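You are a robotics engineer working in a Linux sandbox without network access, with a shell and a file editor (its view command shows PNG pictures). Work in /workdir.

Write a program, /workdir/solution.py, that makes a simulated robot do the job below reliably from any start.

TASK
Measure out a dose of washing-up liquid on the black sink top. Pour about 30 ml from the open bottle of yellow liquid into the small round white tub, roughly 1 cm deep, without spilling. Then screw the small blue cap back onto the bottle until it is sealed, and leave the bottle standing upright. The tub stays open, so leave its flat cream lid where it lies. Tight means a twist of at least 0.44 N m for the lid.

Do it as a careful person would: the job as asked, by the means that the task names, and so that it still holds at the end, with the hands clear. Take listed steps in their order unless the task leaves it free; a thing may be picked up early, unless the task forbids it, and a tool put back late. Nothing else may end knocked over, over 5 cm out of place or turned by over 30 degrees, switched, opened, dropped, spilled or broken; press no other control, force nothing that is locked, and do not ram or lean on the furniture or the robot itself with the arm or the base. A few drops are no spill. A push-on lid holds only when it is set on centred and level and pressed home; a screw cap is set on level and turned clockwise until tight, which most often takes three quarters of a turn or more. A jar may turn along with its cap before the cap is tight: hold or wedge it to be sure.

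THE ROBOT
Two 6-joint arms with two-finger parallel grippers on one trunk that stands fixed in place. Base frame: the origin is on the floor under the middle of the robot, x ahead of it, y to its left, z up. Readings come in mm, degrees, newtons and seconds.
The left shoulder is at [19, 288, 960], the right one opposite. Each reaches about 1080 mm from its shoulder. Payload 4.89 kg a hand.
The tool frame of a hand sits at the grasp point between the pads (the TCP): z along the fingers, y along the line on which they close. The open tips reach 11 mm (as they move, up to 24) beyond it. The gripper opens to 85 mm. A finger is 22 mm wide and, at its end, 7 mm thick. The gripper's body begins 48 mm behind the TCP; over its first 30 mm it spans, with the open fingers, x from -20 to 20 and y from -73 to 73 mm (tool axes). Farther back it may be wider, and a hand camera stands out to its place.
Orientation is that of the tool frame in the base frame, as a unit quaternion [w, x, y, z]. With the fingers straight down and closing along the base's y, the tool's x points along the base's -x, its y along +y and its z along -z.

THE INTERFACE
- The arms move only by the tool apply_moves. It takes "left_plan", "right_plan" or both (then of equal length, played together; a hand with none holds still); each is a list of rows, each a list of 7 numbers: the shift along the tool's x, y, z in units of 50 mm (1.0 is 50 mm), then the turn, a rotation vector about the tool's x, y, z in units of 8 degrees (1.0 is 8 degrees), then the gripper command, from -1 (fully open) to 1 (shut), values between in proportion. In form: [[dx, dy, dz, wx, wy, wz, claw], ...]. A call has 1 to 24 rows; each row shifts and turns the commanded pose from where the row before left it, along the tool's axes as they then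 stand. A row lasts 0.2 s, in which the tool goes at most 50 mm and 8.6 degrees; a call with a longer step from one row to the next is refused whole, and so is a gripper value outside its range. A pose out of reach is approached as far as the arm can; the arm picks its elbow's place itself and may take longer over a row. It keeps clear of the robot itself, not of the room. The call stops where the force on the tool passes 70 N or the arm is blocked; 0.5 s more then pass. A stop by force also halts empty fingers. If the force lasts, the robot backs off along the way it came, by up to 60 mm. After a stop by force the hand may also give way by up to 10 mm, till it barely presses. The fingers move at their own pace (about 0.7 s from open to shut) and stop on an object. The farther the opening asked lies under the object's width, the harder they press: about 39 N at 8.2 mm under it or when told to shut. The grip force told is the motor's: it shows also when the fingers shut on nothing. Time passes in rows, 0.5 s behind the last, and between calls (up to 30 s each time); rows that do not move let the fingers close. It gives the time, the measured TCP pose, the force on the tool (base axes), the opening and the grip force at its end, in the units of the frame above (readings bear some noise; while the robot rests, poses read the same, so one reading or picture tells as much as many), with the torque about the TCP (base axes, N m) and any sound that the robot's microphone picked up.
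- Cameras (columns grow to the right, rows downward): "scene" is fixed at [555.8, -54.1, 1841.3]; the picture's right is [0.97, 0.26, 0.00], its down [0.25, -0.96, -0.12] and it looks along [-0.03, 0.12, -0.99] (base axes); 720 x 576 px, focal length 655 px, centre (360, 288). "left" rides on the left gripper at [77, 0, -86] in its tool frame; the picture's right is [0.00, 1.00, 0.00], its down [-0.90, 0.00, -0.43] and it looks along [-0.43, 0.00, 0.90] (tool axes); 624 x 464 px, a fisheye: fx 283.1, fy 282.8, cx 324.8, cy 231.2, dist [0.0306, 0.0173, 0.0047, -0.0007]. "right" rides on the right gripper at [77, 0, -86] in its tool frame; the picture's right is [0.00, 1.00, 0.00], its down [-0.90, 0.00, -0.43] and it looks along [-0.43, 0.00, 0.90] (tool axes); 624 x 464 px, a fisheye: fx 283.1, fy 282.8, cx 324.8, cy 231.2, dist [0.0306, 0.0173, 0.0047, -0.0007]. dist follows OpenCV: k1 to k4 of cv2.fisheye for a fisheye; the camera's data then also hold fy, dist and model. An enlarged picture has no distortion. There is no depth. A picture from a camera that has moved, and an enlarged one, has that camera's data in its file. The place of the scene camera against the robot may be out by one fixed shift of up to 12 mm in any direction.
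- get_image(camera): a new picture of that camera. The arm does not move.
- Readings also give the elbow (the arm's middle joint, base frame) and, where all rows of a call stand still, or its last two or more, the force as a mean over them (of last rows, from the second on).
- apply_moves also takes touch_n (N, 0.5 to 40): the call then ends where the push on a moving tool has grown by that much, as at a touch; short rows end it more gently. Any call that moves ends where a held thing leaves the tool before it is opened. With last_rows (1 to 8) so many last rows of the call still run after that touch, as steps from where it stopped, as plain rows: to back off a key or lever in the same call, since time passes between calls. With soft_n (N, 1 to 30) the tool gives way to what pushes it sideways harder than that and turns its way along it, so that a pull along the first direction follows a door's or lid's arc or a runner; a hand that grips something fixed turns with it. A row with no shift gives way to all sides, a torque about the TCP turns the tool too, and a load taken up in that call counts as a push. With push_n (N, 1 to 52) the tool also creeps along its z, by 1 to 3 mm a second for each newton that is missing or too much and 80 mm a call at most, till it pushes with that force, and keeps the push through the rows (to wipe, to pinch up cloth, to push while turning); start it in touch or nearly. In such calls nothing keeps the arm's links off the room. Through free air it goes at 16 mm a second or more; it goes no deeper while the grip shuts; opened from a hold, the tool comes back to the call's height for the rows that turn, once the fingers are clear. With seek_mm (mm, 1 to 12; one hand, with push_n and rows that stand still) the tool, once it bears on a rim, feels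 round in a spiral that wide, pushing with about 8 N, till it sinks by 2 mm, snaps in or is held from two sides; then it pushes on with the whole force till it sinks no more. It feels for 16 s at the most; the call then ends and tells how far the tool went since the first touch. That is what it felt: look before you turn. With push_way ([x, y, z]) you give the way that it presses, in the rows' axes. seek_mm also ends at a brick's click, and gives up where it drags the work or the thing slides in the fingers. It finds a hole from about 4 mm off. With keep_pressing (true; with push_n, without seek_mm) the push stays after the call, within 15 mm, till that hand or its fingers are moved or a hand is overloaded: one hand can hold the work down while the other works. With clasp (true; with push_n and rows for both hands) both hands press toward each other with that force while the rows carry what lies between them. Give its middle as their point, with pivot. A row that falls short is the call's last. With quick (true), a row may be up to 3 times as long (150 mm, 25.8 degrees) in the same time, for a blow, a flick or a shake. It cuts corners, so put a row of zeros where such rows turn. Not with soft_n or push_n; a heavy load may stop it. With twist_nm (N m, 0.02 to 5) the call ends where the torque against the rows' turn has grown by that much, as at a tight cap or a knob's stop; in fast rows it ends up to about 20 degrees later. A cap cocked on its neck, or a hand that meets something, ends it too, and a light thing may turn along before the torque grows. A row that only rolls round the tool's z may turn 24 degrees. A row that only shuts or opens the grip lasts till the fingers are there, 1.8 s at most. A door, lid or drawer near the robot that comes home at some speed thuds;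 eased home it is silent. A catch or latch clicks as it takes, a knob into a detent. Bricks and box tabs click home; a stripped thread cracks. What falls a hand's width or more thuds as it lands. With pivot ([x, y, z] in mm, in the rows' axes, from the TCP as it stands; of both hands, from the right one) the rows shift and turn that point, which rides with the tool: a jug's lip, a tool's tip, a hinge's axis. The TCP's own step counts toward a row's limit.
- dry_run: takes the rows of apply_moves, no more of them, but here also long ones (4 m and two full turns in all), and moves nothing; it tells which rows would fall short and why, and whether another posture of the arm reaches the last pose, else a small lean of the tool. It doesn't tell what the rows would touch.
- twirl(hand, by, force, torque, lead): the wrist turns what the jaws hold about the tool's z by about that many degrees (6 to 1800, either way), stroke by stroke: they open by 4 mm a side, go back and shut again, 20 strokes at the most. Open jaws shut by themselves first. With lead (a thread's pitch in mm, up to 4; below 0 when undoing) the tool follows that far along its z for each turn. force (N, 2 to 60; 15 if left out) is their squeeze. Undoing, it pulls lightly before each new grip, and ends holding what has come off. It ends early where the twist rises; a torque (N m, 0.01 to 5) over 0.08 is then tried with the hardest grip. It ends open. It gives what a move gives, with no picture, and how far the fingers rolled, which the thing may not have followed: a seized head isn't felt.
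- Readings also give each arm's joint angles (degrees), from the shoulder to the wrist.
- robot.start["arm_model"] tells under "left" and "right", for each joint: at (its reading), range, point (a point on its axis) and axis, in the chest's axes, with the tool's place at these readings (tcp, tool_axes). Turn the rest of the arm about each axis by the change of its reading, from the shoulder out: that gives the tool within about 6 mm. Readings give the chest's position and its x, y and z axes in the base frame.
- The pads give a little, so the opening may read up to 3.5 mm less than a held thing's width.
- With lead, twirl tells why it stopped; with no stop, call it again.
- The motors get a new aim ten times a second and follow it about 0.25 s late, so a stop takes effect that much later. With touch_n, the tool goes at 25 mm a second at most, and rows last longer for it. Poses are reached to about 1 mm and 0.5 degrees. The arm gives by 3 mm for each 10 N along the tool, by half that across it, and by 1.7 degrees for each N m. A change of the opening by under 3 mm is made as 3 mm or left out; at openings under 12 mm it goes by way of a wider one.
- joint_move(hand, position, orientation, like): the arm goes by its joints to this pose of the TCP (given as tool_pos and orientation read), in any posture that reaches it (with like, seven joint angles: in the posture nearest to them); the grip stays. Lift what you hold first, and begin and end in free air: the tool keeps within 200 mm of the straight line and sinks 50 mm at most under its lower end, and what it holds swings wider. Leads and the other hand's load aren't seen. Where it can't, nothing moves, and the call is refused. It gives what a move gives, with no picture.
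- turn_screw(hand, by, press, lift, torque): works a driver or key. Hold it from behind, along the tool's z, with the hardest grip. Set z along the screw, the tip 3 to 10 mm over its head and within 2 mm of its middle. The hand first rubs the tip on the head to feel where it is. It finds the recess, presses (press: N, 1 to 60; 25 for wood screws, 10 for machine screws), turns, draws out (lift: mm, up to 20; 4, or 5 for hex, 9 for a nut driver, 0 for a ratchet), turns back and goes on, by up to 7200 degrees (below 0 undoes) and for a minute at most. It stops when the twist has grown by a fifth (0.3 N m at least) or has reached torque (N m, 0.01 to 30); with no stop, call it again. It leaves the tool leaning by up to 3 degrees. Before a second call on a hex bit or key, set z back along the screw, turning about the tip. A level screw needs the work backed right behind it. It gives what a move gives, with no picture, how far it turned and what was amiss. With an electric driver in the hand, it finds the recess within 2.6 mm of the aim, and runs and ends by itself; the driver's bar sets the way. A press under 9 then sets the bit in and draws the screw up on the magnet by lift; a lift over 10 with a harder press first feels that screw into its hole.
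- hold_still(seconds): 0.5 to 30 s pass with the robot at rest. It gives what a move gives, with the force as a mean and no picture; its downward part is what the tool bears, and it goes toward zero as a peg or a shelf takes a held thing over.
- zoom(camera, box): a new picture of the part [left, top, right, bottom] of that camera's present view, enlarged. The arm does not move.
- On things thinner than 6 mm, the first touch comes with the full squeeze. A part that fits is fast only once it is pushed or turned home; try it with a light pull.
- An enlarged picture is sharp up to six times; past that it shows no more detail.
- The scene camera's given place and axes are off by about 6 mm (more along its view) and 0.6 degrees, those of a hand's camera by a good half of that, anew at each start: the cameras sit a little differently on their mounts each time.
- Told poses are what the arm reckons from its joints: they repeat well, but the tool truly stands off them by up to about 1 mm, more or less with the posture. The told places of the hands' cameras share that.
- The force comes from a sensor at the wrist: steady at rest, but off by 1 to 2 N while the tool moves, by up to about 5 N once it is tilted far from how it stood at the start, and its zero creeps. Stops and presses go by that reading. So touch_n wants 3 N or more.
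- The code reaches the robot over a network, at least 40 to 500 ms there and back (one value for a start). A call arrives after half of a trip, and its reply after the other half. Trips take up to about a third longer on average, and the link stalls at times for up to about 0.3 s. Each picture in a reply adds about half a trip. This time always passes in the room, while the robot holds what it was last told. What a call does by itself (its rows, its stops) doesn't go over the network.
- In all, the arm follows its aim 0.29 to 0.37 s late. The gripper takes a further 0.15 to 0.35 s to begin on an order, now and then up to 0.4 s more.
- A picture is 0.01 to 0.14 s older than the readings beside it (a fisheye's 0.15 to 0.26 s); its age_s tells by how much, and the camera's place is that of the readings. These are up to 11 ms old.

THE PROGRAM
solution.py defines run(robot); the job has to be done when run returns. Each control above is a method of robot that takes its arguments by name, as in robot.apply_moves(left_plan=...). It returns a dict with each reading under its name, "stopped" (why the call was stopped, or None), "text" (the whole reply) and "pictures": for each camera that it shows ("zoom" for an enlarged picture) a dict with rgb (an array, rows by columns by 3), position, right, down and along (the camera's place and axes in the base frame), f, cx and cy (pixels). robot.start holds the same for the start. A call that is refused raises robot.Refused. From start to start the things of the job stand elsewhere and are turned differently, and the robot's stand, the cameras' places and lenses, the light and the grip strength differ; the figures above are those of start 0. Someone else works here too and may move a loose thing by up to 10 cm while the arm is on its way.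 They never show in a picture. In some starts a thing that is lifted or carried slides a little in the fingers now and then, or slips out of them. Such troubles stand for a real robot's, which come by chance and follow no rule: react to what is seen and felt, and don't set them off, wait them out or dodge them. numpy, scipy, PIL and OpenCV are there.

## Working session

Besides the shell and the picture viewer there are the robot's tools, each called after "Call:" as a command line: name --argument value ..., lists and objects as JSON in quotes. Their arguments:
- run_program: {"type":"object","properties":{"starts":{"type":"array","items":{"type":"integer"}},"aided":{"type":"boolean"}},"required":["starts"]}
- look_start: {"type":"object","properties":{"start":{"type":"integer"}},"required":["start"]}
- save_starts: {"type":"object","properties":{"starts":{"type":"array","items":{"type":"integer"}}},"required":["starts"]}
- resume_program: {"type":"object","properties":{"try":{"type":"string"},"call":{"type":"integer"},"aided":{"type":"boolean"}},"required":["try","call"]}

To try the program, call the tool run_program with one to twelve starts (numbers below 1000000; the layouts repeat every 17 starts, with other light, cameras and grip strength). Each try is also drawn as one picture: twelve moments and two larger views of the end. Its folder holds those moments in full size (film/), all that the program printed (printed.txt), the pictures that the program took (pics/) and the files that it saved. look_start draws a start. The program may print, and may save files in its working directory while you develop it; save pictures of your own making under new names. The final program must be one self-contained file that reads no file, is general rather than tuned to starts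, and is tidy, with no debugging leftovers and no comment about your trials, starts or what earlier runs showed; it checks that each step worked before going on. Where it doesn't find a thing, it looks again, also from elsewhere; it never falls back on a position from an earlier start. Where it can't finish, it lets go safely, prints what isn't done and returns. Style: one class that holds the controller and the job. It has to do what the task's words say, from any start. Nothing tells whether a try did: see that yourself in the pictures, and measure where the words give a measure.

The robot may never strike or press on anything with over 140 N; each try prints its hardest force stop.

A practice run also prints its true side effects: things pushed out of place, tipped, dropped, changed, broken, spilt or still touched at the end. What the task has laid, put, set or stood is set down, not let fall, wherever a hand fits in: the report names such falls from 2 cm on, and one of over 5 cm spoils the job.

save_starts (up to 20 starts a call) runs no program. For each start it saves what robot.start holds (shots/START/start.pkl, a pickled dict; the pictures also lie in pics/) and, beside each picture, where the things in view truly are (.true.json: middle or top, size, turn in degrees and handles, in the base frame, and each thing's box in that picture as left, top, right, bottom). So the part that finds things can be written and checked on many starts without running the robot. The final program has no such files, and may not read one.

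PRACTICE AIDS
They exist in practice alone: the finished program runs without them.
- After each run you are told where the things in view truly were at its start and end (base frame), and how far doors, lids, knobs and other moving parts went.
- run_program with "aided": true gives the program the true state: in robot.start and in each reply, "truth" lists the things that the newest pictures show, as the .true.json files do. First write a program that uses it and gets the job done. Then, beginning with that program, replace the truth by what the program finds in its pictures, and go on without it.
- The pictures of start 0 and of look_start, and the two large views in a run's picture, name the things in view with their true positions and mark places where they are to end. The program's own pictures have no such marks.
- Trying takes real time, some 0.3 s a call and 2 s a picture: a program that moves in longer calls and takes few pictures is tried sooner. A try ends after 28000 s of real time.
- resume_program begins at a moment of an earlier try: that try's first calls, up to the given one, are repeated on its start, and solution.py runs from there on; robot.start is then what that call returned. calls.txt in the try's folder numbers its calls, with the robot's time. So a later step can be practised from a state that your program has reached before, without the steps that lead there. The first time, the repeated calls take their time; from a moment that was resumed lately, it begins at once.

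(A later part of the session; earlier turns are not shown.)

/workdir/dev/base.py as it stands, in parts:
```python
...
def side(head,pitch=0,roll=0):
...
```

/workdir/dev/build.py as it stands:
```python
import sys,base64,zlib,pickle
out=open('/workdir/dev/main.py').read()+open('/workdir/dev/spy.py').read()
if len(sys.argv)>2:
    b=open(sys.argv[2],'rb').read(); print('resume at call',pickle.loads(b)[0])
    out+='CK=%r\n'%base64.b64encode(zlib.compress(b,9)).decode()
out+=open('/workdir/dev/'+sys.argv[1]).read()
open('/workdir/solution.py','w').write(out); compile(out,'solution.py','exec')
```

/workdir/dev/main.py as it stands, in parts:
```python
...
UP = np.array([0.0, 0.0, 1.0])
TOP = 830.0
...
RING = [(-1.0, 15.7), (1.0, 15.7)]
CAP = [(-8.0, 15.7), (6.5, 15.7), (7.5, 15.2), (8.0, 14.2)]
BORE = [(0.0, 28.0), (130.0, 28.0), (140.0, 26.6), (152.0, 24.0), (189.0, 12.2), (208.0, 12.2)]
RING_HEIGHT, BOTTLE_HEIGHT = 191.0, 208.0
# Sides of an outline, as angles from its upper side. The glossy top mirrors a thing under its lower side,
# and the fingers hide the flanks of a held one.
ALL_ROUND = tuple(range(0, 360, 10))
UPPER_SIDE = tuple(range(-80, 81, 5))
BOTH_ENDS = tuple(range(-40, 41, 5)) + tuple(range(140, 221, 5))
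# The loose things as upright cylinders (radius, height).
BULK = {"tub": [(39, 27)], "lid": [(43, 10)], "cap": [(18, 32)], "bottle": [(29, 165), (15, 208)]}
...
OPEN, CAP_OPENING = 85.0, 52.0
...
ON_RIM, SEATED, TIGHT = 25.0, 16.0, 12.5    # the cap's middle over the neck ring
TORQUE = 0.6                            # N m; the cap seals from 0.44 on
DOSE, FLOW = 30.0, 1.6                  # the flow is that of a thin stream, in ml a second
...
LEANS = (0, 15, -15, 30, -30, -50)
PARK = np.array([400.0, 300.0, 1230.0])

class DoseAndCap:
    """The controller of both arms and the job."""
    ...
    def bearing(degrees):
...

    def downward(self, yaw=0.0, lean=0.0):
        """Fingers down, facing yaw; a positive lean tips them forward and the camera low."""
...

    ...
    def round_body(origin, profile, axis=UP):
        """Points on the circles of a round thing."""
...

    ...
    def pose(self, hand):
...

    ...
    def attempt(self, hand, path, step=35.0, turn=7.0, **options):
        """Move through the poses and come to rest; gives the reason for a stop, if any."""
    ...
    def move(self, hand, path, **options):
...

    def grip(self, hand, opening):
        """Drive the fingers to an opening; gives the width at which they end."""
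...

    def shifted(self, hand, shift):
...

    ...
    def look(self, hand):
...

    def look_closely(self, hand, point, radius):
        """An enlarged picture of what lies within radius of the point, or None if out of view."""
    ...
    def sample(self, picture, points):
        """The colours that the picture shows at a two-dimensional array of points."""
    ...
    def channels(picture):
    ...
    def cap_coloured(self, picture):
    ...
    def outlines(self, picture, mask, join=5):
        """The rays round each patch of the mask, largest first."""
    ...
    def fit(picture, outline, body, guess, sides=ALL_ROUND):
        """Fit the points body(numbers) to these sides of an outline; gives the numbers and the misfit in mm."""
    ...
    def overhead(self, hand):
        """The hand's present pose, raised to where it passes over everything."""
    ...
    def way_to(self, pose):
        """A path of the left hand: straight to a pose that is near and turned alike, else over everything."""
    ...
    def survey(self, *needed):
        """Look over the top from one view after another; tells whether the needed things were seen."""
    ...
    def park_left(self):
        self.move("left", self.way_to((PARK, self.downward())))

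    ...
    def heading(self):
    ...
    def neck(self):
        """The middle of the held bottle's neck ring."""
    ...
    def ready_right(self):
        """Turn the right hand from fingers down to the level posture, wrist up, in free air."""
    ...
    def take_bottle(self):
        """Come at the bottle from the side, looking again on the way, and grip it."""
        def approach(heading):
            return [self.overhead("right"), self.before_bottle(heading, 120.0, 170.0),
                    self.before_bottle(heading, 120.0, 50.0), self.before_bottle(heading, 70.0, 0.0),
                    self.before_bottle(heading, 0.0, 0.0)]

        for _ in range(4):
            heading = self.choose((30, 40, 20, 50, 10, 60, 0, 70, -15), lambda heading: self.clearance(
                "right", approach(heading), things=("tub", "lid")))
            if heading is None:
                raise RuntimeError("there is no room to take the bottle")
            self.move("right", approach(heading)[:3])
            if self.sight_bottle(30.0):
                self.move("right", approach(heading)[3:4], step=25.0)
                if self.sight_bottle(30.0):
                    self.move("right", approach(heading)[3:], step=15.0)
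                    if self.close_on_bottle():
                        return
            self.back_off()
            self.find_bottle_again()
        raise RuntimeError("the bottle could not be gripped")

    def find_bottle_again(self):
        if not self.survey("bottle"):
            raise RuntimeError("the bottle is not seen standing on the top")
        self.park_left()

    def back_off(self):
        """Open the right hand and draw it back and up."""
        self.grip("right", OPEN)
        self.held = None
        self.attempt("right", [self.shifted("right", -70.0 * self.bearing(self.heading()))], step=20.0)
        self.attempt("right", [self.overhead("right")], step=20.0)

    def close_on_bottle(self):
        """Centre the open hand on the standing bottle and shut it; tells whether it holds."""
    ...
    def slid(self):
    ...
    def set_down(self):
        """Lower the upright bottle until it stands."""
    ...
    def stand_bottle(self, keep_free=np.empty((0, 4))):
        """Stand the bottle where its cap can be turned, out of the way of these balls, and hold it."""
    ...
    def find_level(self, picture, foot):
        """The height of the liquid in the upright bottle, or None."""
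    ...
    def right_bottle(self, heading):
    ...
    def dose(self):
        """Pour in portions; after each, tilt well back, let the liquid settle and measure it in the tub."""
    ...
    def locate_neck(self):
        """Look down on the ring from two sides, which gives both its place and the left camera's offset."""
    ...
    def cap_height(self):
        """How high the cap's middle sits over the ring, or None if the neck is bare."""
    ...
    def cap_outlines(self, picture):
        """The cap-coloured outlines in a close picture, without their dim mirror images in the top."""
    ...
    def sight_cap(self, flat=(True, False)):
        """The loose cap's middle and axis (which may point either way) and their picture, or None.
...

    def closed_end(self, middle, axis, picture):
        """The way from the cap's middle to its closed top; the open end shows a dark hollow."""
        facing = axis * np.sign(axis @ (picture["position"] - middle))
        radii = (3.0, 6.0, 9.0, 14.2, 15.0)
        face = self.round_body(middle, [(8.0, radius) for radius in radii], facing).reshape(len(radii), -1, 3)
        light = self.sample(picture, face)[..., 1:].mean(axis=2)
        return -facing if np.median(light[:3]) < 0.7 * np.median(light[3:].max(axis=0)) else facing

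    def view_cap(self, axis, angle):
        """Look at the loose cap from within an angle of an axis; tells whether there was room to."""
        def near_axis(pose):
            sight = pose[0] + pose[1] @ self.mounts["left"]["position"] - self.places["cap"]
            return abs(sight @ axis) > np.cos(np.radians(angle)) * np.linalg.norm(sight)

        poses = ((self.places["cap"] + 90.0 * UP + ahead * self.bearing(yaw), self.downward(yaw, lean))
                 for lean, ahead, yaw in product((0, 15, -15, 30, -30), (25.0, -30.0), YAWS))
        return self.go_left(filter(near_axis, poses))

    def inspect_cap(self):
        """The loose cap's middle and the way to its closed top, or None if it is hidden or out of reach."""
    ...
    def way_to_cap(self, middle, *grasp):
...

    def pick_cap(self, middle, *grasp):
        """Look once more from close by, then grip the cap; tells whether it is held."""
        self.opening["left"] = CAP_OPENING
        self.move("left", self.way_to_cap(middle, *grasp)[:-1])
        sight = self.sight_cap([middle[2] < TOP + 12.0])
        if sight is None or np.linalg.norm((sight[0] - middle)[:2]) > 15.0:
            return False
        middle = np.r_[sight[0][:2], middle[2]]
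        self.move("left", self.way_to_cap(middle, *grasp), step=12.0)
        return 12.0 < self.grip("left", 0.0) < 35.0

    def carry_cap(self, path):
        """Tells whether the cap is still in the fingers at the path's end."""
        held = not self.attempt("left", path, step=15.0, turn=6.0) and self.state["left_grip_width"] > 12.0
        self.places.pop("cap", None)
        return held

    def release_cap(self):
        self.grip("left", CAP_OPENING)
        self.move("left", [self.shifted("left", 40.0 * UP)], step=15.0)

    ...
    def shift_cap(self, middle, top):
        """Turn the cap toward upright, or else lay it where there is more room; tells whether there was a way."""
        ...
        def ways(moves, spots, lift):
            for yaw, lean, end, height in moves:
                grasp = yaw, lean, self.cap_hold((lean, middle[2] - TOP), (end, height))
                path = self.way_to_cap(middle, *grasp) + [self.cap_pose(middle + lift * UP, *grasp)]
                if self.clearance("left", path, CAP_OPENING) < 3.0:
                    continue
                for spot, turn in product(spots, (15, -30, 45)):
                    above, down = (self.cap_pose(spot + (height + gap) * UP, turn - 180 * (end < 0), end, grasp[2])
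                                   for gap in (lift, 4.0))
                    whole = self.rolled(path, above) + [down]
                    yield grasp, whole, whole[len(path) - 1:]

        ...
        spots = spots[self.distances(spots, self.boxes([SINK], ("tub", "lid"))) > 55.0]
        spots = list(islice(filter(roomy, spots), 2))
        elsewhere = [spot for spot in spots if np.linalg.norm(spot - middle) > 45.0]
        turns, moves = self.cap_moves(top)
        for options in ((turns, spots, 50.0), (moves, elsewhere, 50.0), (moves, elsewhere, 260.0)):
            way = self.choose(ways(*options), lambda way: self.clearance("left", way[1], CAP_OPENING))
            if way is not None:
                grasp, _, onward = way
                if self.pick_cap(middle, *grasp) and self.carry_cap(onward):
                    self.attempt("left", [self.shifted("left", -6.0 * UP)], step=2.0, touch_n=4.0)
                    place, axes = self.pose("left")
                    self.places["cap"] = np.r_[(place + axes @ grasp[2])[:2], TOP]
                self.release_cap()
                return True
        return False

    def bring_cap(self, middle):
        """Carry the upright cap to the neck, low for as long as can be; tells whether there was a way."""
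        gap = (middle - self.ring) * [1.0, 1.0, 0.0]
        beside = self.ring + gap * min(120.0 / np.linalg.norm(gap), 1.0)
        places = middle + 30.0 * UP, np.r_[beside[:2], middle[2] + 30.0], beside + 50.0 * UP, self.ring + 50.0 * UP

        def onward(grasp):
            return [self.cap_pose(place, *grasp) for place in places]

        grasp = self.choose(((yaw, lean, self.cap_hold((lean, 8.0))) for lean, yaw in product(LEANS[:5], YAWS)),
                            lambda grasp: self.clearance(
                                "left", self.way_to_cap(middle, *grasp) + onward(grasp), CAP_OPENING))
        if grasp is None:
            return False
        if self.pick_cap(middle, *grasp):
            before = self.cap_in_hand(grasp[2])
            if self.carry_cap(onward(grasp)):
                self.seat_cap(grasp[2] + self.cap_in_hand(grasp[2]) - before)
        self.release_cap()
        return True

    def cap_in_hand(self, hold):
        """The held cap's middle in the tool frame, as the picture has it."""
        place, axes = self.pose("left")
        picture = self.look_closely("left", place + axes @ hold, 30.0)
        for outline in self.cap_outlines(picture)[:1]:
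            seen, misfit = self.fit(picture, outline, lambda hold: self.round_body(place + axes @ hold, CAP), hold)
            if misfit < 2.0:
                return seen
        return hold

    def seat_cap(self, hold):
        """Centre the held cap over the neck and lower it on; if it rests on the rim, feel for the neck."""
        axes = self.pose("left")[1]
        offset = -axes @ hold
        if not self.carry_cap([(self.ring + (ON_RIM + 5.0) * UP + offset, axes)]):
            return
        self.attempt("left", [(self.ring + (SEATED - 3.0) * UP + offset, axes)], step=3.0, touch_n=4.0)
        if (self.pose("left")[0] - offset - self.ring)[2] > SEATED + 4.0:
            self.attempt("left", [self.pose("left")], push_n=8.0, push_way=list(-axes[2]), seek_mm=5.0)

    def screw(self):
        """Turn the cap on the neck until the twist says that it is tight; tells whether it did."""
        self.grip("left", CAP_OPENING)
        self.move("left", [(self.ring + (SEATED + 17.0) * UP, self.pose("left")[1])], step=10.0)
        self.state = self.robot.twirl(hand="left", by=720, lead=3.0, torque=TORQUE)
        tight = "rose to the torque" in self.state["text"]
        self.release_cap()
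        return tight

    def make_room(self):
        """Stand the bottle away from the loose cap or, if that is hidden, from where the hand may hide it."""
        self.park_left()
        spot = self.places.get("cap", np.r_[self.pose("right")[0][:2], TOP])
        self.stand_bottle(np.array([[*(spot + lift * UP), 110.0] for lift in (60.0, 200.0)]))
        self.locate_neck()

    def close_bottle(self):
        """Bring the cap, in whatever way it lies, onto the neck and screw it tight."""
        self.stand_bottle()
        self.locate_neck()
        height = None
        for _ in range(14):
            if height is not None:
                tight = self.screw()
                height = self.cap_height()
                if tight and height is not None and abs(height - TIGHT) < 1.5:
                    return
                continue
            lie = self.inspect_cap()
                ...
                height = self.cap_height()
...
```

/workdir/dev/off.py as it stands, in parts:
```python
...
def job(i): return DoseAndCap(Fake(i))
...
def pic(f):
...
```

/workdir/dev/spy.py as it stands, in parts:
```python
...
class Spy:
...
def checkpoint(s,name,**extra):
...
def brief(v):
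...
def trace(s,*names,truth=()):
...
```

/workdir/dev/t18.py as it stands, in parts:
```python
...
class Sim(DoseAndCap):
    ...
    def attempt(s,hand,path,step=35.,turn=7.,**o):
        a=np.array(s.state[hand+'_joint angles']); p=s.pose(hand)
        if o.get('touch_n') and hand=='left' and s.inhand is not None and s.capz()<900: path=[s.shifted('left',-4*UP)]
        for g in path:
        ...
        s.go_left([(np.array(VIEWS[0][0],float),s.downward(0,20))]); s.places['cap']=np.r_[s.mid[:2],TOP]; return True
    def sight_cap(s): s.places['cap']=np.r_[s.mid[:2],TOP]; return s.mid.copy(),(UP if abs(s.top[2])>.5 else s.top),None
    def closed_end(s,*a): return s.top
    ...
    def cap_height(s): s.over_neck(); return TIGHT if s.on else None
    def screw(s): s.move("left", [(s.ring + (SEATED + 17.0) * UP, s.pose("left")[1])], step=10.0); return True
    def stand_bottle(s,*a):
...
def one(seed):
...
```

```bash
cd /workdir/dev; python - <<'E'
s=open('main.py').read()
a=s.index("    def closed_end"); b=s.index("    def view_cap")
s=s[:a]+'''    def closed_end(self, middle, axis, picture):
        """The way from the cap's middle to its closed top; the open end is dark and unevenly lit."""
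        facing = axis * np.sign(axis @ (picture["position"] - middle))
        face = self.round_body(middle, [(8.0, radius) for radius in range(2, 13, 2)], facing)
        dark, light = np.percentile(self.sample(picture, face[None])[..., 1], [10, 90])
        brightest = np.percentile(self.channels(picture)[1][self.cap_coloured(picture)], 85)
        return -facing if dark < 0.75 * light and dark < 0.6 * brightest else facing

'''+s[b:]
a=s.index("    def pick_cap"); b=s.index("    def carry_cap")
s=s[:a]+'''    def pick_cap(self, middle, *grasp):
        """Make sure from close by that the cap still lies there, then grip it; tells whether it is held."""
        self.opening["left"] = CAP_OPENING
        path = self.way_to_cap(middle, *grasp)
        self.move("left", path[:-1])
        sight = self.sight_cap([middle[2] < TOP + 12.0])
        if sight is None or np.linalg.norm(sight[0] - middle) > 5.0:
            return False
        self.move("left", path[-1:], step=12.0)
        return 12.0 < self.grip("left", 0.0) < 35.0

'''+s[b:]
s=s.replace('''        if self.pick_cap(middle, *grasp):
            before = self.cap_in_hand(grasp[2])
            if self.carry_cap(onward(grasp)):
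                self.seat_cap(grasp[2] + self.cap_in_hand(grasp[2]) - before)
        self.release_cap()
''','''        if self.pick_cap(middle, *grasp) and self.carry_cap(onward(grasp)):
            self.seat_cap(self.cap_in_hand(grasp[2]))
        self.release_cap()
''')
a=s.index("    def cap_in_hand"); b=s.index("    def seat_cap")
s=s[:a]+'''    def cap_in_hand(self, hold):
        """The held cap's middle in the tool frame: where it was gripped, unless it is seen to have slid."""
        def body(slide):
            return self.round_body(place + axes @ (hold + [slide[0], 0.0, slide[1]]), CAP)

        place, axes = self.pose("left")
        picture = self.look_closely("left", place + axes @ hold, 30.0)
        for outline in self.cap_outlines(picture)[:1]:
            slide, misfit = self.fit(picture, outline, body, [0.0, 0.0], BOTH_ENDS)
            if misfit < 2.0 and np.linalg.norm(slide) > 3.0:
                return hold + [slide[0], 0.0, slide[1]]
        return hold

'''+s[b:]
a=s.index("    def screw(self):"); b=s.index("    def make_room")
s=s[:a]+'''    def screw(self, height, jammed):
        """Turn the cap on the neck until the twist says that it is tight; tells whether it did.

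        A cap that jammed too early is undone first, and one that sits too high is seated anew.
        """
        hold = np.array([0.0, 0.0, 17.0])
        self.opening["left"] = CAP_OPENING
        self.move("left", [(self.ring + (height + hold[2]) * UP, self.pose("left")[1])], step=10.0)
        if jammed:
            self.state = self.robot.twirl(hand="left", by=-360, lead=-PITCH, torque=2.0 * TORQUE)
        if jammed or height > SEATED + 3.0:
            self.grip("left", 0.0)
            self.seat_cap(hold)
        self.state = self.robot.twirl(hand="left", by=720, lead=PITCH, torque=TORQUE)
        tight = "rose to the torque" in self.state["text"]
        self.release_cap()
        return tight

'''+s[b:]
s=s.replace("TORQUE = 0.6                            # N m; the cap seals from 0.44 on","PITCH, TORQUE = 3.0, 0.6                # the torque is in N m; the cap seals from 0.44 on")
a=s.index("    def close_bottle")
s=s[:a]+'''    def fetch_cap(self):
        """Take one step toward having the loose cap on the neck."""
        lie = self.inspect_cap()
        if lie is None or not (lie[1][2] > 0.5 and self.bring_cap(lie[0]) or self.shift_cap(*lie)):
            self.make_room()

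    def close_bottle(self):
        """Bring the cap, in whatever way it lies, onto the neck and screw it tight."""
        self.stand_bottle()
        self.locate_neck()
        tight = False
        for _ in range(16):
            height = None if "cap" in self.places else self.cap_height()
            if height is None:
                tight = False
                self.fetch_cap()
            elif tight and height < TIGHT + 2.0:
                return
            else:
                tight = self.screw(height, jammed=tight)
        raise RuntimeError("the cap could not be screwed tight")

    # ------------------------------------------------------------------ the job

    def pour(self):
        self.move("right", [(RIGHT_PARK, self.downward())])
        if not self.survey("bottle", "tub"):
            raise RuntimeError("the bottle and the tub are not both seen")
        self.park_left()
        self.ready_right()
        self.take_bottle()
        print(f"Poured about {self.dose():.0f} ml into the tub.")

    def leave_bottle(self):
        """Let the closed bottle go, see that it stands, and take both hands away."""
        self.draw_back()
        if self.cap_height() is None:
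            raise RuntimeError("the cap is not seen on the bottle")
        self.park_left()
        self.move("right", [self.overhead("right")], step=20.0)

    def let_go(self):
        """After a trouble: stand up and release what is held, and take the hands away."""
        if self.held is not None:
            if self.pose("right")[1][2, 0] < 0.98:
                self.right_bottle(self.heading())
            self.set_down()
            self.draw_back()
        self.release_cap()
        self.park_left()

    def work(self):
        steps = [("pour the dose", self.pour), ("screw the cap on", self.close_bottle),
                 ("leave the bottle standing", self.leave_bottle)]
        try:
            while steps:
                steps[0][1]()
                del steps[0]
            print("The dose is in the tub, and the closed bottle stands upright.")
        except (RuntimeError, self.robot.Refused) as trouble:
            print(f"Not done: {'; '.join(name for name, _ in steps)}, because {trouble}.")
            try:
                self.let_go()
            except (RuntimeError, self.robot.Refused) as further:
                print(f"The hands are not clear, because {further}.")


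def run(robot):
    DoseAndCap(robot).work()
'''
s=s.replace('''    def back_off(self):
        """Open the right hand and draw it back and up."""
        self.grip("right", OPEN)
        self.held = None
        self.attempt("right", [self.shifted("right", -70.0 * self.bearing(self.heading()))], step=20.0)
        self.attempt("right", [self.overhead("right")], step=20.0)

''','''    def draw_back(self):
        """Open the right hand and draw it back from the bottle."""
        self.grip("right", OPEN)
        self.held = None
        self.attempt("right", [self.shifted("right", -70.0 * self.bearing(self.heading()))], step=20.0)

''')
s=s.replace('''            self.back_off()
            self.find_bottle_again()''','''            self.find_bottle_again()''')
s=s.replace('''    def find_bottle_again(self):
''','''    def find_bottle_again(self):
        self.draw_back()
        self.attempt("right", [self.overhead("right")], step=20.0)
''')
s=s.replace("PARK = np.array([400.0, 300.0, 1230.0])","LEFT_PARK, RIGHT_PARK = np.array([400.0, 300.0, 1230.0]), np.array([400.0, -250.0, 1200.0])").replace("self.way_to((PARK,","self.way_to((LEFT_PARK,")
open('main.py','w').write(s)
E
grep -n "back_off" main.py
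cat > hook8.py <<'E'
FLIP=False
def run(robot):
    robot=Spy(robot); s=DoseAndCap(robot); T=robot.T; t0=time.time()
    trace(s,'pick_cap','cap_in_hand','cap_height','screw','make_room','shift_cap','inspect_cap','regrip',truth=('inspect_cap','cap_height','cap_in_hand'))
    cc=s.carry_cap
    def carry(p):
        r=cc(p)
        if not r: print('  lost at',s.pose('left')[0],'ring',s.ring); checkpoint(s,'lost%d'%robot.n)
        return r
    s.carry_cap=carry
    ci=s.cap_in_hand
    def inhand(h):
        r=ci(h); p,R=s.pose('left'); print('  true hold',R.T@(np.array(T['cap']['centre'])-p),'nominal',h); return r
    s.cap_in_hand=inhand
    sc=s.seat_cap
    def seat(h):
        n=robot.n; sc(h); print('  seat calls',robot.n-n,(s.state['stopped'] or '')[:50])
    s.seat_cap=seat
    s.dose=lambda: 0
    s.work(); print('calls',robot.n,'real %.0f'%(time.time()-t0))
E
python build.py hook8.py; export OMP_NUM_THREADS=1; sed -i 's/def screw(s): /def screw(s,h,jammed): /' t18.py; python t18.py 0 4
```

```text
multiprocessing.pool.RemoteTraceback: 
"""
Traceback (most recent call last):
  File "/workdir/dev/t18.py", line 57, in one
    try: s.close_bottle(); r='ok'
         ~~~~~~~~~~~~~~^^
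  File "/workdir/dev/main.py", line 1119, in close_bottle
    self.fetch_cap()
    ~~~~~~~~~~~~~~^^
  File "/workdir/dev/main.py", line 1107, in fetch_cap
    if lie is None or not (lie[1][2] > 0.5 and self.bring_cap(lie[0]) or self.shift_cap(*lie)):
                                               ~~~~~~~~~~~~~~^^^^^^^^
  File "/workdir/dev/main.py", line 1051, in bring_cap
    if self.pick_cap(middle, *grasp) and self.carry_cap(onward(grasp)):
       ~~~~~~~~~~~~~^^^^^^^^^^^^^^^^
  File "/workdir/dev/main.py", line 966, in pick_cap
    sight = self.sight_cap([middle[2] < TOP + 12.0])
TypeError: Sim.sight_cap() takes 1 positional argument but 2 were given
"""

The above exception was the direct cause of the following exception:

Traceback (most recent call last):
  File "/workdir/dev/t18.py", line 62, in <module>
    for r in p.imap(one,range(int(sys.argv[1]),int(sys.argv[2]))): print(r,flush=True)
             ~~~~~~^^^^^^^^^^^^^^^^^^^^^^^^^^^^^^^^^^^^^^^^^^^^^^
TypeError: Sim.sight_cap() takes 1 positional argument but 2 were given
```

Call:
run_program --starts '[2]' --aided true

```text
start 2: the program ran to its end; ended at 144 s after 77 calls; force stops 0; side effects: none; picture: runs/026_start2/film.png
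truly, at the start (base frame, mm): detergent bottle middle [511.0, 34.0, 934.0], turned -145.0 degrees; food tub middle [517.0, -193.0, 844.0], turned -28.0 degrees; silicone spoon middle [550.0, 398.0, 965.0], turned -90.0 degrees; silicone spoon middle [503.0, 445.0, 966.0], turned 180.0 degrees; air fryer timer dial middle [748.0, 297.0, 1066.0], turned to 0.0 degrees (shut 0.0, open 270.0); silicone spoon middle [597.0, 445.0, 965.0], turned 0.0 degrees; air fryer temperature dial middle [748.0, 387.0, 1066.0], turned to 0.0 degrees (shut 0.0, open 270.0); white cloth middle [545.0, 599.0, 1264.0], its own corners [[448.0, 604.0, 955.0], [642.0, 595.0, 947.0], [653.0, 615.0, 1160.0], [446.0, 605.0, 1156.0]], 3% lying open; silicone spoon middle [550.0, 490.0, 961.0], turned 89.0 degrees; lid middle [570.0, 170.0, 838.0], turned -90.0 degrees; squashed roll of baking paper middle [830.0, 390.0, 1176.0], turned -90.0 degrees
truly, at the end (base frame, mm): detergent bottle middle [633.0, -44.0, 934.0], turned -132.0 degrees; food tub middle [517.0, -193.0, 844.0], turned -28.0 degrees; lid middle [633.0, -44.0, 1034.0], turned 5.0 degrees; silicone spoon middle [503.0, 445.0, 966.0], turned 180.0 degrees; silicone spoon middle [550.0, 398.0, 965.0], turned -90.0 degrees; white cloth middle [545.0, 599.0, 1264.0], its own corners [[448.0, 604.0, 955.0], [642.0, 595.0, 947.0], [653.0, 615.0, 1160.0], [446.0, 605.0, 1156.0]], 3% lying open; lid middle [770.0, -50.0, 835.0], turned -90.0 degrees; silicone spoon middle [597.0, 445.0, 965.0], turned 0.0 degrees; silicone spoon middle [550.0, 490.0, 961.0], turned 89.0 degrees; soap dispenser pump middle [920.0, -22.0, 988.0], slid to -0.0 (shut 0.0, open 13.0); kitchen tap lever middle [900.0, -269.0, 1029.0], turned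 to 0.0 degrees (shut 0.0, open 90.0); air fryer timer dial middle [748.0, 297.0, 1066.0], turned to 0.0 degrees (shut 0.0, open 270.0); air fryer temperature dial middle [748.0, 387.0, 1066.0], turned to 0.0 degrees (shut 0.0, open 270.0); utensil pot middle [550.0, 445.0, 898.0], turned -90.0 degrees; soap dispenser middle [920.0, -32.0, 898.0], turned -90.0 degrees; squashed roll of baking paper middle [830.0, 390.0, 1176.0], turned -90.0 degrees
truly, parts that move: air fryer timer dial turns from 0 (shut) to 270 (open) degrees: 0 at the start, 0 to 0 on the way, 0 at the end; air fryer temperature dial turns from 0 (shut) to 270 (open) degrees: 0 at the start, 0 to 0 on the way, 0 at the end; kitchen tap lever turns from 0 (shut) to 90 (open) degrees: 0 at the start, 0 to 0 on the way, 0 at the end; soap dispenser pump slides from 0 (shut) to 13 (open) mm: -0 at the start, -0 to -0 on the way, -0 at the end; air fryer basket slides from 0 (shut) to 145 (open) mm: 0 at the start, 0 to 0 on the way, 0 at the end
Poured about 0 ml into the tub.
#29 39s regrip  -> None 
#38 54s inspect_cap  -> ([570.7 169.4 838. ],[0. 0. 1.]) T[570.0, 170.0, 838.0] t0
#52 67s pick_cap ([570.7 169.4 838. ],-30,30,[ 4.  0. 21.2]) -> True 
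#55 75s cap_in_hand  -> [ 2.  0. 24.9] T[634.0, -44.0, 1071.0] t1
  true hold [ 4.5 -0.2 21. ] nominal [ 4.   0.  21.2]
  seat calls 3 stopped in row 2 (left hand): it sank and bears ag
#63 94s cap_height  -> 15.3 T[633.0, -44.0, 1036.0] t0
#67 128s screw  -> True 
#70 131s cap_height  -> 12.2 T[633.0, -44.0, 1034.0] t0
#75 136s cap_height  -> 12.1 T[633.0, -44.0, 1034.0] t0
The dose is in the tub, and the closed bottle stands upright.
calls 77 real 244
```

```bash
cd /workdir/dev; python - <<'E'
s=open('main.py').read()
a=s.index("    def cap_in_hand"); b=s.index("    def screw(self")
s=s[:a]+'''    def seat_cap(self, hold):
        """Lower the held cap onto the neck, feeling for it if need be; tells whether it slipped over the neck."""
        axes = self.pose("left")[1]
        ring = self.ring - axes @ hold
        if not self.carry_cap([(ring + (ON_RIM + 8.0) * UP, axes)]):
            return False
        self.attempt("left", [(ring + (SEATED - 3.0) * UP, axes)], step=3.0, touch_n=4.0)
        if self.pose("left")[0][2] - ring[2] < SEATED + 4.0:
            return True
        return "it sank" in str(self.attempt("left", [self.pose("left")], push_n=8.0, push_way=list(-axes[2]), seek_mm=6.0))

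'''+s[b:]
s=s.replace('''        if self.pick_cap(middle, *grasp) and self.carry_cap(onward(grasp)):
            self.seat_cap(self.cap_in_hand(grasp[2]))
        self.release_cap()
''','''        if self.pick_cap(middle, *grasp) and self.carry_cap(onward(grasp)) and not self.seat_cap(grasp[2]):
            self.lay_cap(onward(grasp)[::-1], grasp[2])
        self.release_cap()
''')
s=s.replace('''                if self.pick_cap(middle, *grasp) and self.carry_cap(onward):
                    self.attempt("left", [self.shifted("left", -6.0 * UP)], step=2.0, touch_n=4.0)
                    place, axes = self.pose("left")
                    self.places["cap"] = np.r_[(place + axes @ grasp[2])[:2], TOP]
                self.release_cap()
''','''                if self.pick_cap(middle, *grasp):
                    self.lay_cap(onward, grasp[2])
                self.release_cap()
''')
s=s.replace('''    def release_cap(self):''','''    def lay_cap(self, path, hold):
        """Carry the cap along a path and lower it from there until it touches the top."""
        if self.carry_cap(path):
            place, axes = self.pose("left")
            middle = place + axes @ hold
            self.attempt("left", [self.shifted("left", (TOP + 5.0 - middle[2]) * UP)], step=2.0, touch_n=4.0)
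            self.places["cap"] = np.r_[middle[:2], TOP]

    def release_cap(self):''')
s=s.replace('''for gap in (lift, 4.0))''','''for gap in (lift, 8.0))''')
s=s.replace('''# Sides of an outline, as angles from its upper side. The glossy top mirrors a thing under its lower side,
# and the fingers hide the flanks of a held one.
ALL_ROUND = tuple(range(0, 360, 10))
UPPER_SIDE = tuple(range(-80, 81, 5))
BOTH_ENDS = tuple(range(-40, 41, 5)) + tuple(range(140, 221, 5))
''','''# Sides of an outline, as angles from its upper side; the glossy top mirrors a thing along its lower side.
ALL_ROUND, UPPER_SIDE = range(0, 360, 10), range(-80, 81, 5)
''')
open('main.py','w').write(s)
h=open('hook8.py').read()
a=h.index("    ci=s.cap_in_hand"); b=h.index("    s.dose=")
h=h[:a]+'''    sc=s.seat_cap
    def seat(h):
        s.look('left'); p,R=s.pose('left'); print('  slide',R.T@(np.array(T['cap']['centre'])-p)-h,T['cap']['tilt'],end=' ')
        n=robot.n; r=sc(h); print('seat calls',robot.n-n,r,(s.state['stopped'] or '')[30:70]); return r
    s.seat_cap=seat
'''+h[b:]
h=h.replace("'cap_in_hand',","").replace(",'cap_in_hand'","").replace("'pick_cap',","")
open('hook8.py','w').write(h)
t=open('t18.py').read().replace("def sight_cap(s):","def sight_cap(s,*a):").replace("path=[s.shifted('left',-4*UP)]","path=[s.shifted('left',-8*UP)]"); open('t18.py','w').write(t)
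E
python build.py hook8.py; export OMP_NUM_THREADS=1; python t18.py 5 9
```

```text
5 ok least 1 2s stand[ 165. -220.]/40 cap [139.  -5.] [0. 0. 1.] pick30
6 ok least -3 2s stand[ 165. -220.]/40 cap [ 105. -156.] [-0. -0. -1.] pick35 pick0 pick0
7 ok least -3 1s stand[ 165. -220.]/40 cap [ 76. -49.] [-0. -0. -1.] pick35 pick0 pick0
8 ok least -3 1s stand[ 165. -220.]/40 cap [ 95. -67.] [-0. -0. -1.] pick35 pick0 pick0
```

Call:
run_program --starts '[5,10,7]' --aided true

```text
start 5: the program ran to its end; ended at 144 s after 76 calls; force stops 0; side effects: none; picture: runs/027_start5/film.png
truly, at the start (base frame, mm): detergent bottle middle [632.0, 22.0, 934.0], turned 130.0 degrees; food tub middle [570.0, -122.0, 844.0], turned 93.0 degrees; air fryer timer dial middle [748.0, 347.0, 1066.0], turned to 0.0 degrees (shut 0.0, open 270.0); silicone spoon middle [550.0, 448.0, 965.0], turned -90.0 degrees; silicone spoon middle [503.0, 495.0, 966.0], turned 180.0 degrees; air fryer temperature dial middle [748.0, 437.0, 1066.0], turned to 0.0 degrees (shut 0.0, open 270.0); silicone spoon middle [597.0, 495.0, 965.0], turned 0.0 degrees; silicone spoon middle [550.0, 541.0, 961.0], turned 89.0 degrees; squashed roll of baking paper middle [830.0, 440.0, 1176.0], turned -90.0 degrees; lid middle [570.0, 220.0, 838.0], turned -90.0 degrees; white cloth middle [545.0, 649.0, 1264.0], its own corners [[448.0, 654.0, 955.0], [642.0, 645.0, 947.0], [653.0, 666.0, 1160.0], [446.0, 656.0, 1156.0]], 3% lying open; utensil pot middle [550.0, 495.0, 898.0], turned -90.0 degrees; air fryer basket middle [804.0, 392.0, 922.0], slid to 0.0 (shut 0.0, open 145.0)
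truly, at the end (base frame, mm): detergent bottle middle [634.0, 21.0, 934.0], turned 144.0 degrees; food tub middle [570.0, -122.0, 844.0], turned 93.0 degrees; lid middle [634.0, 21.0, 1034.0], turned 11.0 degrees; silicone spoon middle [550.0, 448.0, 965.0], turned -90.0 degrees; lid middle [770.0, 0.0, 835.0], turned -90.0 degrees; silicone spoon middle [503.0, 495.0, 966.0], turned 180.0 degrees; soap dispenser pump middle [920.0, 0.0, 988.0], slid to -0.0 (shut 0.0, open 13.0); white cloth middle [545.0, 649.0, 1264.0], its own corners [[448.0, 654.0, 955.0], [642.0, 645.0, 947.0], [653.0, 666.0, 1160.0], [446.0, 656.0, 1156.0]], 3% lying open; silicone spoon middle [597.0, 495.0, 965.0], turned 0.0 degrees; kitchen tap lever middle [900.0, -219.0, 1029.0], turned to 0.0 degrees (shut 0.0, open 90.0); air fryer timer dial middle [748.0, 347.0, 1066.0], turned to 0.0 degrees (shut 0.0, open 270.0); silicone spoon middle [550.0, 541.0, 961.0], turned 89.0 degrees; soap dispenser middle [920.0, -10.0, 898.0], turned -90.0 degrees; air fryer temperature dial middle [748.0, 437.0, 1066.0], turned to 0.0 degrees (shut 0.0, open 270.0); utensil pot middle [550.0, 495.0, 898.0], turned -90.0 degrees
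truly, parts that move: air fryer timer dial turns from 0 (shut) to 270 (open) degrees: 0 at the start, 0 to 0 on the way, 0 at the end; air fryer temperature dial turns from 0 (shut) to 270 (open) degrees: 0 at the start, 0 to 0 on the way, 0 at the end; air fryer basket slides from 0 (shut) to 145 (open) mm: 0 at the start, 0 to 0 on the way, 0 at the end; kitchen tap lever turns from 0 (shut) to 90 (open) degrees: 0 at the start, 0 to 0 on the way, 0 at the end; soap dispenser pump slides from 0 (shut) to 13 (open) mm: -0 at the start, -0 to -0 on the way, -0 at the end
Poured about 0 ml into the tub.
#27 41s regrip  -> None 
#36 57s inspect_cap  -> ([569.2 219.4 838. ],[0. 0. 1.]) T[570.0, 220.0, 838.0] t0
  slide [-1.2  0.1  0.3] 1 seat calls 2 True the force on the tool changed by as much
#62 91s cap_height  -> 15.6 T[634.0, 20.0, 1036.0] t0
#66 127s screw  -> True 
#69 130s cap_height  -> 12.7 T[634.0, 20.0, 1034.0] t0
#74 136s cap_height  -> 12.6 T[634.0, 21.0, 1034.0] t0
The dose is in the tub, and the closed bottle stands upright.
calls 76 real 290

start 10: the program ran to its end; ended at 134 s after 79 calls; force stops 0; side effects: none; picture: runs/027_start10/film.png
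truly, at the start (base frame, mm): detergent bottle middle [674.0, 32.0, 934.0], turned 73.0 degrees; food tub middle [575.0, -173.0, 844.0], turned 50.0 degrees; silicone spoon middle [550.0, 398.0, 965.0], turned -90.0 degrees; air fryer timer dial middle [748.0, 297.0, 1066.0], turned to 0.0 degrees (shut 0.0, open 270.0); silicone spoon middle [503.0, 445.0, 966.0], turned 180.0 degrees; air fryer temperature dial middle [748.0, 387.0, 1066.0], turned to 0.0 degrees (shut 0.0, open 270.0); silicone spoon middle [597.0, 445.0, 965.0], turned 0.0 degrees; silicone spoon middle [550.0, 490.0, 961.0], turned 89.0 degrees; white cloth middle [545.0, 599.0, 1264.0], its own corners [[448.0, 604.0, 955.0], [642.0, 595.0, 947.0], [653.0, 615.0, 1160.0], [446.0, 605.0, 1156.0]], 3% lying open; utensil pot middle [550.0, 445.0, 898.0], turned -90.0 degrees; kitchen tap lever middle [900.0, -269.0, 1029.0], turned to 0.0 degrees (shut 0.0, open 90.0); lid middle [570.0, 170.0, 838.0], turned -90.0 degrees; air fryer basket middle [804.0, 342.0, 922.0], slid to 0.0 (shut 0.0, open 145.0); lid middle [770.0, -50.0, 835.0], turned -90.0 degrees
truly, at the end (base frame, mm): detergent bottle middle [640.0, -44.0, 934.0], turned 84.0 degrees; food tub middle [575.0, -173.0, 844.0], turned 50.0 degrees; lid middle [640.0, -44.0, 1034.0], turned 7.0 degrees; silicone spoon middle [503.0, 445.0, 966.0], turned 180.0 degrees; silicone spoon middle [550.0, 398.0, 965.0], turned -90.0 degrees; lid middle [770.0, -50.0, 835.0], turned -90.0 degrees; white cloth middle [545.0, 599.0, 1264.0], its own corners [[448.0, 604.0, 955.0], [642.0, 595.0, 947.0], [653.0, 615.0, 1160.0], [446.0, 605.0, 1156.0]], 3% lying open; soap dispenser pump middle [920.0, -35.0, 988.0], slid to -0.0 (shut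 0.0, open 13.0); silicone spoon middle [597.0, 445.0, 965.0], turned 0.0 degrees; silicone spoon middle [550.0, 490.0, 961.0], turned 89.0 degrees; kitchen tap lever middle [900.0, -269.0, 1029.0], turned to 0.0 degrees (shut 0.0, open 90.0); air fryer timer dial middle [748.0, 297.0, 1066.0], turned to 0.0 degrees (shut 0.0, open 270.0); air fryer temperature dial middle [748.0, 387.0, 1066.0], turned to 0.0 degrees (shut 0.0, open 270.0); utensil pot middle [550.0, 445.0, 898.0], turned -90.0 degrees; soap dispenser middle [920.0, -45.0, 898.0], turned -90.0 degrees; sponge middle [928.0, -195.0, 850.0]
truly, parts that move: air fryer timer dial turns from 0 (shut) to 270 (open) degrees: 0 at the start, 0 to 0 on the way, 0 at the end; air fryer temperature dial turns from 0 (shut) to 270 (open) degrees: 0 at the start, 0 to 0 on the way, 0 at the end; kitchen tap lever turns from 0 (shut) to 90 (open) degrees: 0 at the start, 0 to 0 on the way, 0 at the end; air fryer basket slides from 0 (shut) to 145 (open) mm: 0 at the start, 0 to 0 on the way, 0 at the end; soap dispenser pump slides from 0 (shut) to 13 (open) mm: -0 at the start, -0 to -0 on the way, -0 at the end
Poured about 0 ml into the tub.
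#33 40s regrip  -> None 
#42 53s inspect_cap  -> ([569.9 169.1 838. ],[0. 0. 1.]) T[570.0, 170.0, 838.0] t0
  slide [-1.3  1.6  0.7] 0 seat calls 3 True it sank and bears again, or is held from
#65 85s cap_height  -> 15.5 T[640.0, -44.0, 1037.0] t0
#69 119s screw  -> True 
#72 122s cap_height  -> 12.4 T[640.0, -44.0, 1034.0] t0
#77 126s cap_height  -> 12.4 T[640.0, -44.0, 1034.0] t0
The dose is in the tub, and the closed bottle stands upright.
calls 79 real 296

start 7: the program ran to its end; ended at 145 s after 78 calls; force stops 0; side effects: none; picture: runs/027_start7/film.png
truly, at the start (base frame, mm): detergent bottle middle [537.0, -36.0, 934.0], turned -179.0 degrees; food tub middle [548.0, -192.0, 844.0], turned 58.0 degrees; silicone spoon middle [550.0, 398.0, 965.0], turned -90.0 degrees; air fryer timer dial middle [748.0, 297.0, 1066.0], turned to 0.0 degrees (shut 0.0, open 270.0); silicone spoon middle [503.0, 445.0, 966.0], turned 180.0 degrees; silicone spoon middle [597.0, 445.0, 965.0], turned 0.0 degrees; lid middle [570.0, 170.0, 838.0], turned -90.0 degrees; air fryer temperature dial middle [748.0, 387.0, 1066.0], turned to 0.0 degrees (shut 0.0, open 270.0); silicone spoon middle [550.0, 490.0, 961.0], turned 89.0 degrees; white cloth middle [545.0, 599.0, 1264.0], its own corners [[448.0, 604.0, 955.0], [642.0, 595.0, 947.0], [653.0, 615.0, 1160.0], [446.0, 605.0, 1156.0]], 3% lying open; utensil pot middle [550.0, 445.0, 898.0], turned -90.0 degrees; squashed roll of baking paper middle [830.0, 390.0, 1176.0], turned -90.0 degrees
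truly, at the end (base frame, mm): detergent bottle middle [640.0, -39.0, 934.0], turned -174.0 degrees; food tub middle [548.0, -192.0, 844.0], turned 58.0 degrees; lid middle [640.0, -39.0, 1034.0], turned 8.0 degrees; silicone spoon middle [503.0, 445.0, 966.0], turned 180.0 degrees; silicone spoon middle [550.0, 398.0, 965.0], turned -90.0 degrees; lid middle [770.0, -50.0, 835.0], turned -90.0 degrees; white cloth middle [545.0, 599.0, 1264.0], its own corners [[448.0, 604.0, 955.0], [642.0, 595.0, 947.0], [653.0, 615.0, 1160.0], [446.0, 605.0, 1156.0]], 3% lying open; silicone spoon middle [597.0, 445.0, 965.0], turned 0.0 degrees; silicone spoon middle [550.0, 490.0, 961.0], turned 89.0 degrees; soap dispenser pump middle [934.0, -80.0, 988.0], slid to -0.0 (shut 0.0, open 13.0); kitchen tap lever middle [900.0, -269.0, 1029.0], turned to 0.0 degrees (shut 0.0, open 90.0); air fryer temperature dial middle [748.0, 387.0, 1066.0], turned to 0.0 degrees (shut 0.0, open 270.0); utensil pot middle [550.0, 445.0, 898.0], turned -90.0 degrees; soap dispenser middle [934.0, -90.0, 898.0], turned -90.0 degrees; squashed roll of baking paper middle [830.0, 390.0, 1176.0], turned -90.0 degrees
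truly, parts that move: air fryer timer dial turns from 0 (shut) to 270 (open) degrees: 0 at the start, 0 to 0 on the way, 0 at the end; air fryer temperature dial turns from 0 (shut) to 270 (open) degrees: 0 at the start, 0 to 0 on the way, 0 at the end; kitchen tap lever turns from 0 (shut) to 90 (open) degrees: 0 at the start, 0 to 0 on the way, 0 at the end; soap dispenser pump slides from 0 (shut) to 13 (open) mm: -0 at the start, -0 to -0 on the way, -0 at the end; air fryer basket slides from 0 (shut) to 145 (open) mm: 0 at the start, 0 to 0 on the way, 0 at the end
Poured about 0 ml into the tub.
#24 32s regrip  -> None 
#36 47s regrip  -> None 
#45 61s inspect_cap  -> ([570.3 169.3 838. ],[0. 0. 1.]) T[570.0, 170.0, 838.0] t0
  slide [ 0.1 -0.1  0.3] 0 seat calls 2 True the force on the tool changed by as much
#64 95s cap_height  -> 15.3 T[640.0, -38.0, 1037.0] t0
#68 129s screw  -> True 
#71 132s cap_height  -> 12.1 T[640.0, -39.0, 1034.0] t0
#76 138s cap_height  -> 12.3 T[640.0, -39.0, 1034.0] t0
The dose is in the tub, and the closed bottle stands upright.
calls 78 real 313
```

```bash
cd /workdir/dev
cat > hook9.py <<'E'
def run(robot):
    robot=Spy(robot); s=DoseAndCap(robot); t0=time.time(); log=[]
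    def wrap(name,fmt):
        f=getattr(s,name)
        def g(*a,**k):
            r=f(*a,**k); t=fmt(r,a)
            if t: log.append(t)
            return r
        setattr(s,name,g)
    n=lambda r:'-' if r is None else '%.1f'%r
    wrap('watch',lambda r,a:'w'+n(r)); wrap('measure_volume',lambda r,a:'V'+n(r)); wrap('regrip',lambda r,a:'regrip#%d'%robot.n)
    wrap('pour_heading',lambda r,a:'hd%d'%r); wrap('survey',lambda r,a:'survey%s%s'%(a,'' if r else 'FAIL'))
    wrap('cap_height',lambda r,a:'h'+n(r)); wrap('inspect_cap',lambda r,a:'cap'+brief(r)); wrap('seat_cap',lambda r,a:'seat%s%s'%(r,'(seek)' if 'sank' in str(s.state['stopped']) else ''))
    wrap('screw',lambda r,a:'screw%s'%r); wrap('pick_cap',lambda r,a:'' if r else 'nopick'); wrap('carry_cap',lambda r,a:'' if r else 'LOST#%d%s'%(robot.n,s.pose('left')[0].round()))
    wrap('make_room',lambda r,a:'room'); wrap('shift_cap',lambda r,a:'shift%s'%r)
    wrap('take_bottle',lambda r,a:checkpoint(s,'taken')); wrap('dose',lambda r,a:checkpoint(s,'dosed')); wrap('locate_neck',lambda r,a:checkpoint(s,'neck'))
    try: s.work()
    finally: print(' '.join(log)); print('real %.0f'%(time.time()-t0))
E
cat > ev.py <<'E'
from off import *
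import sys,os
s=job(0)
def volumes(d):
    out=[]
    for f in sorted(glob.glob(d+'/pics/*_zoom.png')):
        p=pic(f)
        if not (985<p['position'][2]<1045 and abs(p['right'][2])<0.03 and abs(p['along'][2])<0.5 and p['along'][0]>0): continue
        ol=s.outlines(p,s.cap_coloured(p),15)
        if not ol: continue
        g=p['position']+ol[0].mean(0)*92
        ring,mis=s.fit(p,ol[0],lambda c:s.round_body(c,RING),g)
        if mis>1 or np.linalg.norm(ring-p['position'])>125: continue
        lv=s.find_level(p,ring-RING_HEIGHT*UP)
        out.append((int(os.path.basename(f)[:3]),None if lv is None else np.pi*np.mean(np.interp(np.linspace(0,lv,400),*zip(*BORE))**2)*lv/1000))
    return out
if __name__=='__main__':
  for a in sys.argv[1:]:
    for d in sorted(glob.glob(f'/workdir/runs/{a}*')):
        v=volumes(d); print(os.path.basename(d),' '.join('%d:%s'%(n,'-' if x is None else '%.0f'%x) for n,x in v))
E
python ev.py 020 027_start7; python build.py hook9.py
```

```text
020_start11 15:353 19:353 24:352 27:353 68:- 70:328 72:328 76:325 80:324
020_start14 15:303 19:302 24:303 26:300 66:270 68:272 71:273 74:272 78:272
020_start33 16:286 20:287 25:287 27:287 30:284
020_start5 16:396 20:396 25:- 28:- 31:- 34:- 36:- 39:- 72:365 74:366 76:366 80:366 84:365
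027_start7 15:294 19:295 23:- 25:297 29:295 31:296 33:296 36:296 39:296 43:296
```

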